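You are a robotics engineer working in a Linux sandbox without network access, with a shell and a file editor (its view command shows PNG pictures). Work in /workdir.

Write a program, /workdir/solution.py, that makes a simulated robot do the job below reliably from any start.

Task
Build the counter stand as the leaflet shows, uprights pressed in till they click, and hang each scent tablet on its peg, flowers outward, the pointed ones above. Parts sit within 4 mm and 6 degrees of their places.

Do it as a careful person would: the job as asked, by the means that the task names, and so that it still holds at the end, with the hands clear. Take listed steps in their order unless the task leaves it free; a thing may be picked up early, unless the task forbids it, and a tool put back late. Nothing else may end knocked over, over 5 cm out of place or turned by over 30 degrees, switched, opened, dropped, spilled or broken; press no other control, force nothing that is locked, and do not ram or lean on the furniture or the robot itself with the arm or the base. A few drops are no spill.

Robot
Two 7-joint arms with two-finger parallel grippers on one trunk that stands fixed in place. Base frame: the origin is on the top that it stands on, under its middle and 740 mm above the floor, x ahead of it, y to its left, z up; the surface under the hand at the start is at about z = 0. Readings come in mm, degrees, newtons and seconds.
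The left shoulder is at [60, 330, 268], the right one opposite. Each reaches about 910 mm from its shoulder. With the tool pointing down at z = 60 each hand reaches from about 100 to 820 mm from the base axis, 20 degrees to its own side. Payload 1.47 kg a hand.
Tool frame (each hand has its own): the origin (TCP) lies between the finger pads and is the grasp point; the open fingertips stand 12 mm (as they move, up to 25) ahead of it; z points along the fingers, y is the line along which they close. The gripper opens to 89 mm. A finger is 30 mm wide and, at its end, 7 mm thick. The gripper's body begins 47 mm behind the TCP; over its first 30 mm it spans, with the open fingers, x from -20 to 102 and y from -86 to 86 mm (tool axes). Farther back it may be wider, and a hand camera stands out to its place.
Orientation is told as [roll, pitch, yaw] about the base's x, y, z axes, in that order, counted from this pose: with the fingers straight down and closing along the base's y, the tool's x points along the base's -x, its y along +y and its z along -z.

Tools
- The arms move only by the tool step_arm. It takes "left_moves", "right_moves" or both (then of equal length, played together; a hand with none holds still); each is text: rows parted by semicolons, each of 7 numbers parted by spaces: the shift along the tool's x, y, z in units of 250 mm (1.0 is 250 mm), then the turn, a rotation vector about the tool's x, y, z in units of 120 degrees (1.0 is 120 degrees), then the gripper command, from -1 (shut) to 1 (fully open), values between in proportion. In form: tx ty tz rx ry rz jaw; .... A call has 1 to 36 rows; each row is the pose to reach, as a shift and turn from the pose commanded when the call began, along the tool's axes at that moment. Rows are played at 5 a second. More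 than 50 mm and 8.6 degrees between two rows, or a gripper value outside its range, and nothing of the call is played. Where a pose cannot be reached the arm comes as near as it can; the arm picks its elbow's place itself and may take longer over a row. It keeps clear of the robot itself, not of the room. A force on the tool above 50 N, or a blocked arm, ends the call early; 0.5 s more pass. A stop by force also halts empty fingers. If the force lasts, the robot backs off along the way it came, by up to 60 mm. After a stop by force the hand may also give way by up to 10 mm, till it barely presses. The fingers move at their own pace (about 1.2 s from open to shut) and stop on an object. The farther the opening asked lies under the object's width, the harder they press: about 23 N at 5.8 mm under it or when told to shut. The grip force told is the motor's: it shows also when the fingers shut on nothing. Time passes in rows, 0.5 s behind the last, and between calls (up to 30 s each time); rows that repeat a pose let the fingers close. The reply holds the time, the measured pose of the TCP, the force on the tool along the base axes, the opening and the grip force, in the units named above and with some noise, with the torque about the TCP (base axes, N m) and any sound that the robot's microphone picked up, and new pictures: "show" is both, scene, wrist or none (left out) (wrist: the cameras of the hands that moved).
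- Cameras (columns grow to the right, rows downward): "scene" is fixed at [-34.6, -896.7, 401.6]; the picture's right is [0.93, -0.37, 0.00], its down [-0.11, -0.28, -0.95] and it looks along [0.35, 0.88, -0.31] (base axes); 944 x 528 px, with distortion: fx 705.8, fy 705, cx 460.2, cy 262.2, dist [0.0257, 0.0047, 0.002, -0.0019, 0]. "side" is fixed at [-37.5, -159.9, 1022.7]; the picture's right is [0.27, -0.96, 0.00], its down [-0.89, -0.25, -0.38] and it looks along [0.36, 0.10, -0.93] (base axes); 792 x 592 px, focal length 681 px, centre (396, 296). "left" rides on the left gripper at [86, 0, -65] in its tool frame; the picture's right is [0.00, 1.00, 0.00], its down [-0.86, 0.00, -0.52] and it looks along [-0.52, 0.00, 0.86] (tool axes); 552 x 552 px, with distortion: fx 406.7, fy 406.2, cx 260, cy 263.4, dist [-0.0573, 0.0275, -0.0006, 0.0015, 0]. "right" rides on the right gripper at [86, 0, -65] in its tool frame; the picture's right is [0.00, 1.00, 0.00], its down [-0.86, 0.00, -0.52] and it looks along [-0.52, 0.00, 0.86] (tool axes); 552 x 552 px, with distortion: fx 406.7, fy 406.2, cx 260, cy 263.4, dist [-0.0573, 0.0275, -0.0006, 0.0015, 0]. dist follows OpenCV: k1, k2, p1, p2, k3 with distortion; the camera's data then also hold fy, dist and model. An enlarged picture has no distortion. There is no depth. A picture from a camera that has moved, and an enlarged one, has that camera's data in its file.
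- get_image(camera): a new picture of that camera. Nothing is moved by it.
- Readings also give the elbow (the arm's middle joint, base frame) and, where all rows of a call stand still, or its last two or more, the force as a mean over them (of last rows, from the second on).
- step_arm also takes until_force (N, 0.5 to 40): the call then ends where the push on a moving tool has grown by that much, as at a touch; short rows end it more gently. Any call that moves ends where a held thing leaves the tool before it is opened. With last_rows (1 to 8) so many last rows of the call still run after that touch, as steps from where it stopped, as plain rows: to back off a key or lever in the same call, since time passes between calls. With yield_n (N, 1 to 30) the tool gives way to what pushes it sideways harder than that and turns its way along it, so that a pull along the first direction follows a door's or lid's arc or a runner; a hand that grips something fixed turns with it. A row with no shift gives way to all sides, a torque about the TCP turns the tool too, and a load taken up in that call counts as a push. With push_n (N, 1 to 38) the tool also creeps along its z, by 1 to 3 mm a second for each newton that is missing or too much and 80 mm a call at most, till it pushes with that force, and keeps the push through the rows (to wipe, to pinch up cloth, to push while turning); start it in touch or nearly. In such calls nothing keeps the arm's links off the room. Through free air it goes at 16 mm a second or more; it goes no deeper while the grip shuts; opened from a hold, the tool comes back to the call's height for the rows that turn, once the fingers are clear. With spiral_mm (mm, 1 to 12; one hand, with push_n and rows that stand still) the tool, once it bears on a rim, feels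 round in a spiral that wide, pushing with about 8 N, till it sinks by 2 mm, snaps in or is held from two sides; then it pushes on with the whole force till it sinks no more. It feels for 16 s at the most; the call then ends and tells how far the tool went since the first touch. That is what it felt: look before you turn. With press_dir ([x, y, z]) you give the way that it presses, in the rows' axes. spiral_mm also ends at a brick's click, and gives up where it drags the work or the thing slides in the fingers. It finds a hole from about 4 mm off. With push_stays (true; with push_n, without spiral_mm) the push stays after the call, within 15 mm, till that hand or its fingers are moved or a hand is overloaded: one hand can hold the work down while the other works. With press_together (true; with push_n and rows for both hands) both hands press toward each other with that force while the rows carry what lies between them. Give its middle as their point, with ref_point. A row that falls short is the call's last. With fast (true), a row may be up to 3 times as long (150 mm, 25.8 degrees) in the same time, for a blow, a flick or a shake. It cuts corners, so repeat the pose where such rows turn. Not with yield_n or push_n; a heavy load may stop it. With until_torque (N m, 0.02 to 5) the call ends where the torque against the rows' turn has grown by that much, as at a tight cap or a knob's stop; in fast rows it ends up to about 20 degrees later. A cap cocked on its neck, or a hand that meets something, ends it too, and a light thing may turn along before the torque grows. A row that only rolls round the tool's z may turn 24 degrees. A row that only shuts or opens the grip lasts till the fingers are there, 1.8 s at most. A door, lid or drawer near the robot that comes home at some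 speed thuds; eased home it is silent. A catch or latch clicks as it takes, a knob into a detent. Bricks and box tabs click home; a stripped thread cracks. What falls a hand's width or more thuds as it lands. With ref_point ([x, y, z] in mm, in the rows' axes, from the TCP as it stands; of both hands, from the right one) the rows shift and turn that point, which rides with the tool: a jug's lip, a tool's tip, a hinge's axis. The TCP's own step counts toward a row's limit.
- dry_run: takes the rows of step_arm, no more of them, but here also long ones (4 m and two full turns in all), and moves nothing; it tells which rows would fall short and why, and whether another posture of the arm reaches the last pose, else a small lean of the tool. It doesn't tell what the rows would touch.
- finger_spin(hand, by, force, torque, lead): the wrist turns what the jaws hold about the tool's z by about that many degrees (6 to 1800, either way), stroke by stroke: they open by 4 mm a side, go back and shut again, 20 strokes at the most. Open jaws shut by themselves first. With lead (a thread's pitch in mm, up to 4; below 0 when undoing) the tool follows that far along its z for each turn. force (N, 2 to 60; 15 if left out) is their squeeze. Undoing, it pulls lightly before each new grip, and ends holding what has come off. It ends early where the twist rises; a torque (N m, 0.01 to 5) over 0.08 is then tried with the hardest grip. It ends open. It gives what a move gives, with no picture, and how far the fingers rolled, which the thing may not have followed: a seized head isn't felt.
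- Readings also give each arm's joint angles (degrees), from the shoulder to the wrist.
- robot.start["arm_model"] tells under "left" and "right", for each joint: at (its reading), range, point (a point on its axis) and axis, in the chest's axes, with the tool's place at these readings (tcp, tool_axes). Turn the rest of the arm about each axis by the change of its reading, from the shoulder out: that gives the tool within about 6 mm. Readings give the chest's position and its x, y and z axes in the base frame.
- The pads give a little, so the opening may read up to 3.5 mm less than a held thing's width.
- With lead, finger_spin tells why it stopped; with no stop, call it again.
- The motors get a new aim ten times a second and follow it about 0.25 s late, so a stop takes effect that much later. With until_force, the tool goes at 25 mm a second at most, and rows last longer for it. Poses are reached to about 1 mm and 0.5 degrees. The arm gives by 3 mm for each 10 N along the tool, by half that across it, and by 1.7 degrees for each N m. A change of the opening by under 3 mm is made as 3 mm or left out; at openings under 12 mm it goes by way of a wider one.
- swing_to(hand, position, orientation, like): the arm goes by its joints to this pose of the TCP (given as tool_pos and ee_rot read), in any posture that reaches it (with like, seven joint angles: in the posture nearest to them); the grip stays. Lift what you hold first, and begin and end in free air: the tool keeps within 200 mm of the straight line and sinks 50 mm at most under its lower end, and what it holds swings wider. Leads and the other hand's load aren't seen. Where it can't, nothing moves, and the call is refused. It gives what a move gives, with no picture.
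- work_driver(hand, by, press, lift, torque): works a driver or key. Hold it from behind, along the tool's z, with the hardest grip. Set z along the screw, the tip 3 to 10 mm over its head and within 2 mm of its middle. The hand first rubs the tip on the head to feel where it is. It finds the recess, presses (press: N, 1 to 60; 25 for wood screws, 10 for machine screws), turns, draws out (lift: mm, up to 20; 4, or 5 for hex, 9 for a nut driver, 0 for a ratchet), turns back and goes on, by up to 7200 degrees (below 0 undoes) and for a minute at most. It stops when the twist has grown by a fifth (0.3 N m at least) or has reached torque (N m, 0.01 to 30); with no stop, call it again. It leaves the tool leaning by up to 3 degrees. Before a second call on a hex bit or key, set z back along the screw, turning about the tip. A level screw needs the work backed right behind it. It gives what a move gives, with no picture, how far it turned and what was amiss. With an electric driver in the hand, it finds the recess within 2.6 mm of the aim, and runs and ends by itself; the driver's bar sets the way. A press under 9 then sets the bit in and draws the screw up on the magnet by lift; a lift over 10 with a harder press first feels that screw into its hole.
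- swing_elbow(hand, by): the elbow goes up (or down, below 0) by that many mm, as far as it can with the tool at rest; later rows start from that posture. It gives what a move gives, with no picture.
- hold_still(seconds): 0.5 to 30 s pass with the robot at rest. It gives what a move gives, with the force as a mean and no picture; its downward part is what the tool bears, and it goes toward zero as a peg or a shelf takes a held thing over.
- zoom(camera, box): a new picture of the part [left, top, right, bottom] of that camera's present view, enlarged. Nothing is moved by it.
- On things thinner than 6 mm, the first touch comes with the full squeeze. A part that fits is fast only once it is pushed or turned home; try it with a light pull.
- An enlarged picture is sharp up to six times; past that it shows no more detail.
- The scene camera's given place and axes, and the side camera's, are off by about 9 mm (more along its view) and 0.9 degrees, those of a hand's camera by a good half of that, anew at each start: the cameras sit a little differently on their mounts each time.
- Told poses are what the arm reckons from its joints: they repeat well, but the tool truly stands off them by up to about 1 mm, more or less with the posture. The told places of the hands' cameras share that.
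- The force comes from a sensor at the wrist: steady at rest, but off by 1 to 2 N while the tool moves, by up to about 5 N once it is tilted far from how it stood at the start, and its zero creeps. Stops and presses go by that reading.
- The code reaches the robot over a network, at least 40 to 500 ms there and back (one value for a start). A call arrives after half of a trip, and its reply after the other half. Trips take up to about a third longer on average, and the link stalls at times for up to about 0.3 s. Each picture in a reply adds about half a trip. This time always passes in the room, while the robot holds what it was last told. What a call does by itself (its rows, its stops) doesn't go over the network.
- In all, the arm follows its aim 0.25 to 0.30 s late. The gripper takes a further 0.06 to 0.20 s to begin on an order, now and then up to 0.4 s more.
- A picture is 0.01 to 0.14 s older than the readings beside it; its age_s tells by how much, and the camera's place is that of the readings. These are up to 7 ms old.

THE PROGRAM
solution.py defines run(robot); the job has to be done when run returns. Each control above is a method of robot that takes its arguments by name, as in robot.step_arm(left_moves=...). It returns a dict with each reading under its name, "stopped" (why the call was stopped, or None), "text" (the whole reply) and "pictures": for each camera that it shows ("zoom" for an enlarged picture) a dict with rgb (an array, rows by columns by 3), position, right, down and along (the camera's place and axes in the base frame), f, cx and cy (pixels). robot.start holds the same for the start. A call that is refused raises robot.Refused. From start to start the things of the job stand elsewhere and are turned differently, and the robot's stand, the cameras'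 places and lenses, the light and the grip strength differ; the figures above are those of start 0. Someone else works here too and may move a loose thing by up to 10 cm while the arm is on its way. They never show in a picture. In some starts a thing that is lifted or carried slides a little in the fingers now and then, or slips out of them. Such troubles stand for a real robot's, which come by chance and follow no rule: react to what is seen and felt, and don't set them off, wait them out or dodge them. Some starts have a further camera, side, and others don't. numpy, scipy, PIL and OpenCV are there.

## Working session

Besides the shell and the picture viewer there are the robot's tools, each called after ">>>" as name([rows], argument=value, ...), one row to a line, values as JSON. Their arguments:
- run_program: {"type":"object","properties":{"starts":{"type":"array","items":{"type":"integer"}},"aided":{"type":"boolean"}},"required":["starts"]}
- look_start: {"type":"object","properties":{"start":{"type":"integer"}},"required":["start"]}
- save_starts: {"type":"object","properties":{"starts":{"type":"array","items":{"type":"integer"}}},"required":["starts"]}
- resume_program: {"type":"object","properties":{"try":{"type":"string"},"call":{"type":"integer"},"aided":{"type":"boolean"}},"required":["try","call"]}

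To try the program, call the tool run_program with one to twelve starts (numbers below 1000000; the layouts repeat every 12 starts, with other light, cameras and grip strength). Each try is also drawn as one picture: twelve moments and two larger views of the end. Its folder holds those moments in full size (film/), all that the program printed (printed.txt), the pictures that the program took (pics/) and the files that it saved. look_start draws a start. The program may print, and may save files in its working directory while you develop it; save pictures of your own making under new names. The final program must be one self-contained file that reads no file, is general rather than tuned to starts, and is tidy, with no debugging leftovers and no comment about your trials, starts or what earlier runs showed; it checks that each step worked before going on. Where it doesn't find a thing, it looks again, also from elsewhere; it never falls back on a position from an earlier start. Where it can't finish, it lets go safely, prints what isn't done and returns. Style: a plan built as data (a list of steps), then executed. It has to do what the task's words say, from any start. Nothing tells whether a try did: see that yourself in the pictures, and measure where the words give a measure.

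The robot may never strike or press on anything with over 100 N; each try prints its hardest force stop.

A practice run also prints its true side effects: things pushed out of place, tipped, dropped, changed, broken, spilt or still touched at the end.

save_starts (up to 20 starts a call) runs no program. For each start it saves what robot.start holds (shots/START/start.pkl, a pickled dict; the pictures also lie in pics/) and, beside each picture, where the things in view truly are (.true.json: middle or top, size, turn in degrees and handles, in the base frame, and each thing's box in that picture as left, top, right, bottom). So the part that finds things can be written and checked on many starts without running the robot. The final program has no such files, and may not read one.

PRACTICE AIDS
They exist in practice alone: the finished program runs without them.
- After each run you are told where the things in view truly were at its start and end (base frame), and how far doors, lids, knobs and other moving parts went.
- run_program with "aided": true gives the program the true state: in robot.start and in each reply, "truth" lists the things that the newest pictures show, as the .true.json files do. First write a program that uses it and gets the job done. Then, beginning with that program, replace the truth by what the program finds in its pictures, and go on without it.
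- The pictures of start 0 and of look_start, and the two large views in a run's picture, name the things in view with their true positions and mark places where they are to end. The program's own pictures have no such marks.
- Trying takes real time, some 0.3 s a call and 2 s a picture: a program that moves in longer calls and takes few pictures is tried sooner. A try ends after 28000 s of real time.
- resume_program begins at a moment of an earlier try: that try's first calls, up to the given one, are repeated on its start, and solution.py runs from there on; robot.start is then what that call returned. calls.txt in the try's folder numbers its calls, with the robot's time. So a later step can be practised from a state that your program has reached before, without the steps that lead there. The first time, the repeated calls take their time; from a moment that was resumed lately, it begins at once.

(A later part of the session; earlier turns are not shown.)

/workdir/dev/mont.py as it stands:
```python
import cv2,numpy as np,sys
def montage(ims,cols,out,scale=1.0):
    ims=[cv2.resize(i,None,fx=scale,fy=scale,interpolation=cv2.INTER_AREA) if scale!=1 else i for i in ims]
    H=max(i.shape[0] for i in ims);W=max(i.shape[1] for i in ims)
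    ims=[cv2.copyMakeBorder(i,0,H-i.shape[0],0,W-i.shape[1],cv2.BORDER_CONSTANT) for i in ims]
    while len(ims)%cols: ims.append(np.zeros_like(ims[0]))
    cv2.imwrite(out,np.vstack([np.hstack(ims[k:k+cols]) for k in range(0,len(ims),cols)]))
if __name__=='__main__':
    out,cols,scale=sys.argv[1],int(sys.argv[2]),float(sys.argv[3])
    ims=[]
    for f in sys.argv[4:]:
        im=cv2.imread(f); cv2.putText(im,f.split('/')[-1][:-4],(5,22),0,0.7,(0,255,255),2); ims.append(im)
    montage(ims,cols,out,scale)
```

```bash
cd /workdir; cut -c1-150 runs/005_start0/printed.txt | sed -n '3,18p'; grep -nE "until_force|heard" runs/005_start0/printed.txt | sed 's/stopped in row.*got/STOP/' | cut -c1-190; ls runs/005_start0/pics/*.png | tr '\n' ' ' | sed 's/runs.005_start0.pics.//g'
```

```text
l 6.2 pos [387.9 203.1 259.8] err [-0.1  0.1 -0.2] [-0.2 -0.1 -0.2] F [-0.3, -0.3, -0.2] w 34.5 q [ 22 -24  -1 135   0  69 -69] None  
l 7.9 pos [387.9 203.1 259.9] err [-0.1  0.1 -0.1] [-0.2 -0.1 -0.2] F [-0.2, -0.3, -0.1] w 34.5 q [ 22 -24  -1 135   0  69 -69] None  
l 9.6 pos [387.9 203.1 259.9] err [-0.1  0.1 -0.1] [-0.2 -0.1 -0.2] F [-0.3, -0.2, -0.2] w 34.5 q [ 22 -24  -1 135   0  69 -69] None  
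l 11.3 pos [387.9 203.1 259.9] err [-0.1  0.1 -0.1] [-0.2 -0.1 -0.2] F [-0.3, -0.3, -0.2] w 34.5 q [ 22 -24  -1 135   0  69 -69] None  
l 12.5 pos [387.9 203.1 259.9] err [-0.6  0.1 -0.1] [-0.2 -0.1 -0.2] F [-0.2, -0.3, -0.2] w 34.5 q [ 22 -24  -1 135   0  69 -69] None  
l 13.7 pos [388.9 202.5 260. ] err [-0.1 -0.5  0. ] [-0.2 -0.1 -0.2] F [-0.1, -0.2, -0.3] w 34.5 q [ 22 -24  -1 135   0  69 -69] None  
l 14.9 pos [388.8 202.5 260. ] err [-0.7 -0.5  0. ] [-0.2 -0.1 -0.2] F [0.0, 0.0, -0.3] w 34.5 q [ 22 -24  -1 135   0  69 -69] None  
l 16.2 pos [389.1 203.6 259.9] err [-0.4  0.1 -0.1] [-0.2 -0.1 -0.2] F [-0.2, -0.2, -0.2] w 34.5 q [ 22 -24  -1 135   0  69 -69] None  
l 17.4 pos [389.1 203.6 259.9] err [-0.4 -0.4 -0.1] [-0.2 -0.1 -0.2] F [-0.1, 0.0, -0.1] w 34.5 q [ 22 -24  -1 135   0  69 -69] None  
l 18.6 pos [389.1 203.6 259.9] err [-0.4 -0.4  0.4] [-0.2 -0.1 -0.2] F [-0.2, -0.1, -0.2] w 34.5 q [ 22 -24  -1 135   0  69 -69] None  
l 19.9 pos [389.2 203.6 258.7] err [-0.3 -0.4 -0.3] [-0.2 -0.1 -0.2] F [0.0, -0.3, -0.4] w 34.5 q [ 22 -24  -1 135   0  69 -69] None  
l 21.1 pos [387.7 203.1 259.5] err [-0.3  0.1 -0.5] [-0.2 -0.1 -0.2] F [-0.3, -0.4, -0.3] w 34.5 q [ 22 -24  -1 135   0  69 -69] None  
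l 22.4 pos [388.  203.2 257.7] err [ 0.   0.2 -0.3] [-0.2 -0.1 -0.2] F [-0.3, -0.1, 0.1] w 34.5 q [ 22 -24  -1 136   0  68 -69] None  
l 23.6 pos [388.  203.3 255.6] err [ 0.   0.3 -0.4] [-0.2 -0.1 -0.2] F [-0.3, -0.3, 0.0] w 34.5 q [ 22 -24  -1 136   0  68 -69] None  
l 24.9 pos [388.  203.4 253.8] err [ 0.   0.4 -0.2] [-0.2 -0.1 -0.2] F [-0.2, 0.1, -0.2] w 34.5 q [ 22 -24  -1 136   0  68 -69] None  
l 26.1 pos [387.7 203.2 260.3] err [-0.3  0.2  0.3] [-0.2 -0.2 -0.2] F [-0.2, 0.0, -0.1] w 34.5 q [ 22 -24  -1 135   0  69 -69] None  
25:l 40.1 pos [ 403.2 -208.8  163.4] err [ 0.  -0.2 11.4] [-0.1  0.   0.2] F [-0.1, -0.4, 0.5] w 15.9 q [ 45  38  18  76 -12  68 -56] STOP  {'until_force': 6}
26:l 44.0 pos [ 403.1 -209.9  161.9] err [-0.1 -1.1 12.5] [-0.1 -0.   0.2] F [-4.1, 6.1, 16.9] w 15.9 q [ 45  38  18  76 -12  68 -56] None snap {'until_force': 28}
27:heard: snap
37:l 64.5 pos [389.2  67.2 162.8] err [ 0.5  0.2 10.8] [-0.1 -0.1 -0.1] F [0.0, 0.0, 0.4] w 15.9 q [ 25  -5  13 133   1  51 -52] STOP  {'until_force': 6}
38:l 68.3 pos [390.7  65.7 159.3] err [ 1.5 -1.5 10.5] [-0.3 -0.1  0. ] F [-5.3, 4.3, 20.0] w 15.9 q [ 25  -4  13 133   2  50 -53] None snap {'until_force': 28}
39:heard: snap
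52:l 96.6 pos [ 348.9 -211.8   79.2] err [-0.3 -0.4 11.2] [-0.1  0.1 -0.1] F [-0.2, -0.1, 0.8] w 15.9 q [ 50  38  15  90 -11  54  46] STOP  {'until_force': 6}
53:l 100.5 pos [ 349.8 -212.    77.1] err [ 0.9 -0.2 11.9] [-0.1 -0.2  0.1] F [-4.1, 9.7, 19.6] w 15.9 q [ 50  38  14  90 -11  53  47] None snap {'until_force': 28}
54:heard: snap
68:l 132.8 pos [335.2  64.5  79. ] err [ 0.4  0.3 11. ] [ 0.   0.1 -0.1] F [0.3, 0.1, 0.5] w 15.9 q [ 14  -1  30 146   1  35  21] STOP  {'until_force': 6}
69:l 136.9 pos [336.4  64.2  75.2] err [ 1.2 -0.3 10.2] [-0.2 -0.4 -0.1] F [-1.3, 1.1, 1.0] w 15.9 q [ 14  -1  30 146   0  34  22] STOP snap {'until_force': 28}
80:l 160.7 pos [342.2 -73.6 145.1] err [ 0.2  0.  21.1] [ 0.1 -0.3 -0.2] F [-0.5, 1.0, -0.6] w 18.0 q [ 26  11  30 119  -8  51 -26] STOP  {'until_force': 6}
89:l 182.8 pos [395.6 -71.6 216.3] err [-0.3 -0.8  8.3] [-0.2 -0.1 -0.2] F [-0.3, -0.2, 0.5] w 18.0 q [ 24  12  28 106  -6  64 -33] STOP  {'until_force': 6}
100:r 208.4 pos [ 318.9 -104.9  106.5] err [ 0.3 -0.  -0.5] [ 0.1 -0.1  0. ] F [0.2, -0.4, -0.1] w 41.5 q [  46  -18   -3  160  -18   29 -125] None  {'until_force': 3}
101:r 210.3 pos [ 318.7 -104.8  104.3] err [0.1 0.1 0.3] [ 0.1 -0.1  0.1] F [0.2, -0.3, -0.1] w 41.5 q [  46  -17   -3  160  -18   29 -125] None  {'until_force': 2}
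000_left.png 000_right.png 000_scene.png 000_side.png 030_left.png 044_left.png 063_left.png 083_left.png 092_left.png 095_left.png 097_left.png 097_scene.png 098_left.png 100_left.png 100_scene.png 102_left.png 104_left.png 107_left.png 107_scene.png 108_left.png 110_left.png 110_scene.png 113_right.png 114_right.png 115_right.png 117_right.png 118_right.png 119_right.png 120_zoom.png 121_right.png 121_scene.png 123_right.png 123_scene.png 124_right.png 124_scene.png 125_right.png 125_scene.png 
```

```bash
cd /workdir; P=runs/005_start0/pics; python3 dev/mont.py tmp/a.png 5 0.7 $P/030_left.png $P/063_left.png $P/092_left.png $P/095_left.png $P/097_left.png $P/098_left.png $P/100_left.png $P/104_left.png $P/107_left.png $P/110_left.png $P/113_right.png $P/115_right.png $P/117_right.png $P/118_right.png $P/119_right.png $P/120_zoom.png $P/121_right.png $P/123_right.png $P/124_right.png $P/125_right.png
```

```text
(no output)
```

View /workdir/tmp/a.png

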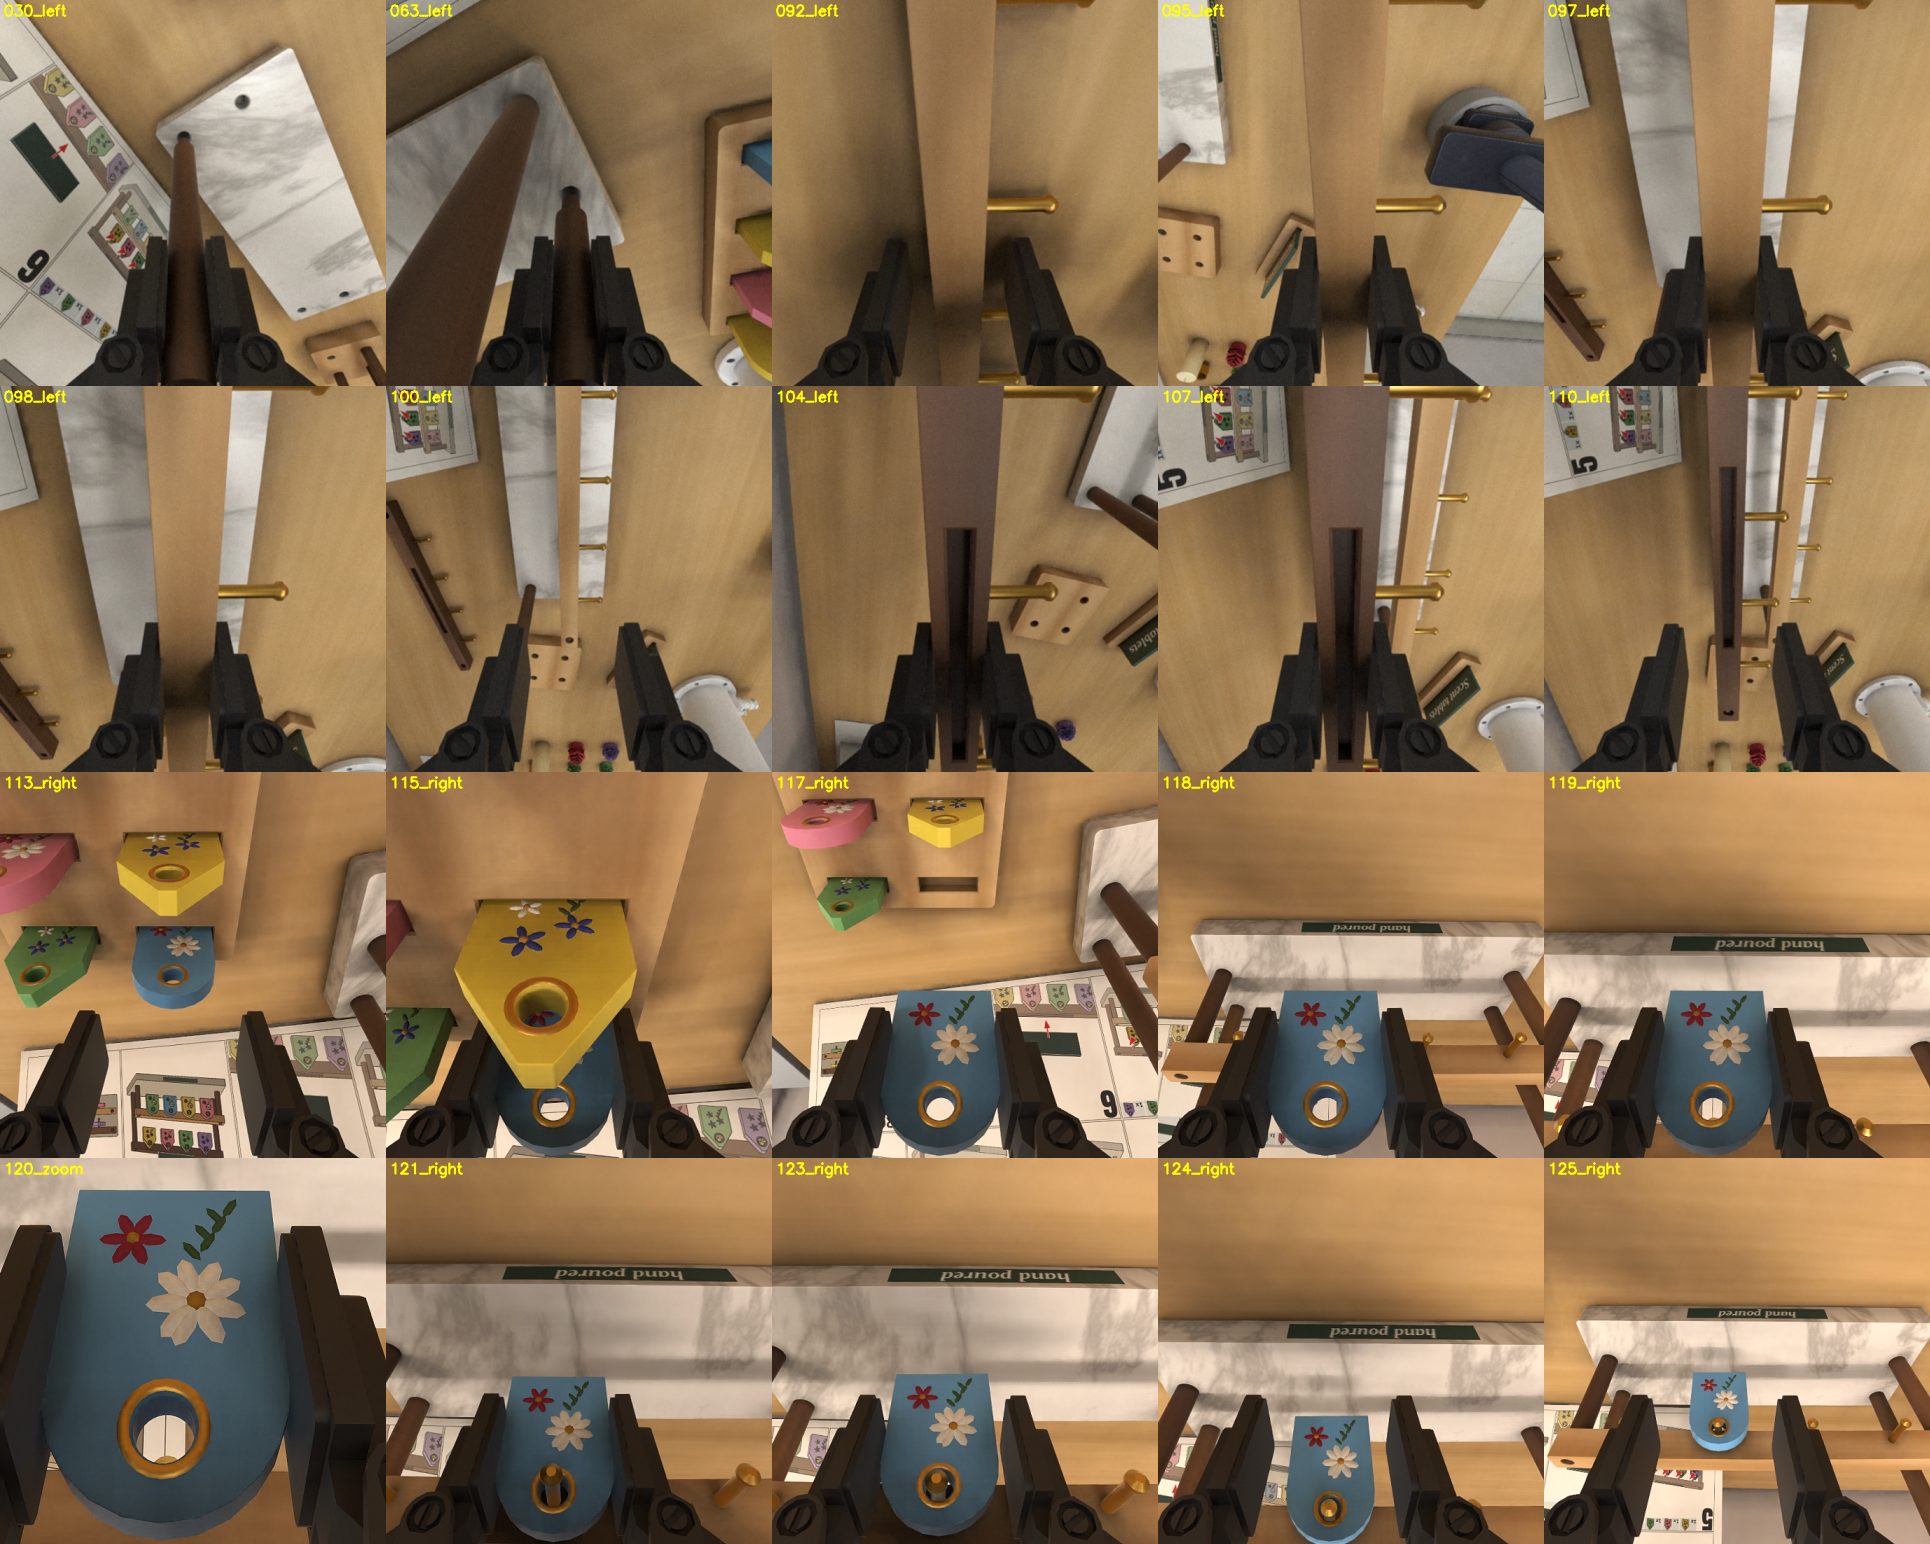

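>>> save_starts(starts=[12,13,14,15,16,17,18,19,20,21,22,23,24,25,26,27,28,29,30,31])

```text
shots/12: start.pkl, pics/000_scene.true.json, pics/000_right.true.json, pics/000_left.true.json, pics/000_side.true.json
shots/13: start.pkl, pics/000_scene.true.json, pics/000_right.true.json, pics/000_left.true.json, pics/000_side.true.json
shots/14: start.pkl, pics/000_scene.true.json, pics/000_right.true.json, pics/000_left.true.json, pics/000_side.true.json
shots/15: start.pkl, pics/000_scene.true.json, pics/000_right.true.json, pics/000_left.true.json, pics/000_side.true.json
shots/16: start.pkl, pics/000_scene.true.json, pics/000_right.true.json, pics/000_left.true.json, pics/000_side.true.json
shots/17: start.pkl, pics/000_scene.true.json, pics/000_right.true.json, pics/000_left.true.json, pics/000_side.true.json
shots/18: start.pkl, pics/000_scene.true.json, pics/000_right.true.json, pics/000_left.true.json, pics/000_side.true.json
shots/19: start.pkl, pics/000_scene.true.json, pics/000_right.true.json, pics/000_left.true.json, pics/000_side.true.json
shots/20: start.pkl, pics/000_scene.true.json, pics/000_right.true.json, pics/000_left.true.json, pics/000_side.true.json
shots/21: start.pkl, pics/000_scene.true.json, pics/000_right.true.json, pics/000_left.true.json, pics/000_side.true.json
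shots/22: start.pkl, pics/000_scene.true.json, pics/000_right.true.json, pics/000_left.true.json, pics/000_side.true.json
shots/23: start.pkl, pics/000_scene.true.json, pics/000_right.true.json, pics/000_left.true.json, pics/000_side.true.json
shots/24: start.pkl, pics/000_scene.true.json, pics/000_right.true.json, pics/000_left.true.json, pics/000_side.true.json
shots/25: start.pkl, pics/000_scene.true.json, pics/000_right.true.json, pics/000_left.true.json, pics/000_side.true.json
shots/26: start.pkl, pics/000_scene.true.json, pics/000_right.true.json, pics/000_left.true.json, pics/000_side.true.json
shots/27: start.pkl, pics/000_scene.true.json, pics/000_right.true.json, pics/000_left.true.json, pics/000_side.true.json
shots/28: start.pkl, pics/000_scene.true.json, pics/000_right.true.json, pics/000_left.true.json, pics/000_side.true.json
shots/29: start.pkl, pics/000_scene.true.json, pics/000_right.true.json, pics/000_left.true.json, pics/000_side.true.json
shots/30: start.pkl, pics/000_scene.true.json, pics/000_right.true.json, pics/000_left.true.json, pics/000_side.true.json
shots/31: start.pkl, pics/000_scene.true.json, pics/000_right.true.json, pics/000_left.true.json, pics/000_side.true.json
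```

```bash
cd /workdir; python3 - <<'EOF'
import sys,cv2,pickle,json,glob; sys.path.insert(0,'dev')
from mont import montage
ims=[]
for i in range(32):
    s=pickle.load(open(f'shots/{i}/start.pkl','rb'))
    th={t['name']:t for f in glob.glob(f'shots/{i}/pics/*.true.json') for t in json.load(open(f))['things']}
    if i>=12: print(i,list(s['pictures']),th['marble stand base']['centre'],th['marble stand base']['yaw'],th['slotted peg rail']['centre'],th['slotted peg rail']['yaw'], s['arm_model']['left']['point'][0],s['chest position'],s['pictures']['left']['f'],s['pictures']['right']['f'],s['pictures']['left']['rgb'].shape)
    for c in('left','right'): ims.append(s['pictures'][c]['rgb'][...,::-1].copy())
montage(ims[:60],10,'tmp/a.png',0.34)
EOF
```

```text
12 ['scene', 'right', 'left', 'side'] [354.0, -73.0, 12.0] -87.0 [527.0, 99.0, 11.0] -78.0 [60.0, 330.0, 0.0] [-0.2, 0.1, 268.0] 406.7 406.7 (552, 552, 3)
13 ['scene', 'right', 'left', 'side'] [271.0, 79.0, 12.0] -113.0 [462.0, 143.0, 11.0] -89.0 [60.0, 330.0, 0.0] [-0.0, -0.1, 268.1] 406.7 406.7 (552, 552, 3)
14 ['scene', 'right', 'left', 'side'] [360.0, -24.0, 12.0] -86.0 [540.0, 192.0, 11.0] 80.0 [60.0, 330.0, 0.0] [0.1, -0.0, 268.1] 406.7 406.7 (552, 552, 3)
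15 ['scene', 'right', 'left', 'side'] [414.0, -17.0, 12.0] -96.0 [559.0, 169.0, 11.0] 102.0 [60.0, 330.0, 0.0] [0.1, 0.0, 268.0] 406.7 406.7 (552, 552, 3)
16 ['scene', 'right', 'left', 'side'] [387.0, -31.0, 12.0] -100.0 [617.0, 161.0, 11.0] 72.0 [60.0, 330.0, 0.0] [0.1, 0.0, 267.9] 406.7 406.7 (552, 552, 3)
17 ['scene', 'right', 'left', 'side'] [367.0, -5.0, 12.0] -84.0 [482.0, -20.0, 11.0] -90.0 [60.0, 330.0, 0.0] [0.1, 0.0, 267.9] 406.7 406.7 (552, 552, 3)
18 ['scene', 'right', 'left', 'side'] [324.0, -136.0, 12.0] -83.0 [477.0, -115.0, 11.0] -92.0 [60.0, 330.0, 0.0] [0.2, -0.1, 268.1] 406.7 406.7 (552, 552, 3)
19 ['scene', 'right', 'left', 'side'] [371.0, -18.0, 12.0] -86.0 [493.0, -46.0, 11.0] -90.0 [60.0, 330.0, 0.0] [-0.0, -0.1, 267.8] 406.7 406.7 (552, 552, 3)
20 ['scene', 'right', 'left', 'side'] [360.0, 74.0, 12.0] -94.0 [489.0, 63.0, 11.0] -88.0 [60.0, 330.0, 0.0] [-0.1, 0.1, 268.0] 406.7 406.7 (552, 552, 3)
21 ['scene', 'right', 'left', 'side'] [383.0, -17.0, 12.0] -93.0 [608.0, 169.0, 11.0] 79.0 [60.0, 330.0, 0.0] [-0.1, -0.0, 268.1] 406.7 406.7 (552, 552, 3)
22 ['scene', 'right', 'left', 'side'] [369.0, 73.0, 12.0] -90.0 [475.0, 85.0, 11.0] -87.0 [60.0, 330.0, 0.0] [-0.2, -0.2, 267.9] 406.7 406.7 (552, 552, 3)
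23 ['scene', 'right', 'left', 'side'] [363.0, 89.0, 12.0] -89.0 [470.0, 78.0, 11.0] -92.0 [60.0, 330.0, 0.0] [-0.1, -0.0, 268.2] 406.7 406.7 (552, 552, 3)
24 ['scene', 'right', 'left', 'side'] [354.0, -73.0, 12.0] -87.0 [527.0, 98.0, 11.0] -78.0 [60.0, 330.0, 0.0] [-0.1, 0.0, 268.1] 406.7 406.7 (552, 552, 3)
25 ['scene', 'right', 'left', 'side'] [271.0, 79.0, 12.0] -113.0 [462.0, 143.0, 11.0] -89.0 [60.0, 330.0, 0.0] [0.1, -0.0, 268.1] 406.7 406.7 (552, 552, 3)
26 ['scene', 'right', 'left', 'side'] [360.0, -24.0, 12.0] -86.0 [540.0, 192.0, 11.0] 80.0 [60.0, 330.0, 0.0] [-0.1, 0.2, 268.0] 406.7 406.7 (552, 552, 3)
27 ['scene', 'right', 'left', 'side'] [414.0, -17.0, 12.0] -96.0 [559.0, 169.0, 11.0] 102.0 [60.0, 330.0, 0.0] [0.0, 0.1, 267.9] 406.7 406.7 (552, 552, 3)
28 ['scene', 'right', 'left', 'side'] [387.0, -31.0, 12.0] -100.0 [617.0, 161.0, 11.0] 72.0 [60.0, 330.0, 0.0] [0.2, -0.0, 268.0] 406.7 406.7 (552, 552, 3)
29 ['scene', 'right', 'left', 'side'] [367.0, -5.0, 12.0] -84.0 [482.0, -20.0, 11.0] -90.0 [60.0, 330.0, 0.0] [-0.0, 0.1, 267.9] 406.7 406.7 (552, 552, 3)
30 ['scene', 'right', 'left', 'side'] [324.0, -136.0, 12.0] -83.0 [477.0, -115.0, 11.0] -92.0 [60.0, 330.0, 0.0] [0.0, -0.1, 267.9] 406.7 406.7 (552, 552, 3)
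31 ['scene', 'right', 'left', 'side'] [371.0, -18.0, 12.0] -86.0 [493.0, -46.0, 11.0] -90.0 [60.0, 330.0, 0.0] [0.0, 0.1, 267.8] 406.7 406.7 (552, 552, 3)
```

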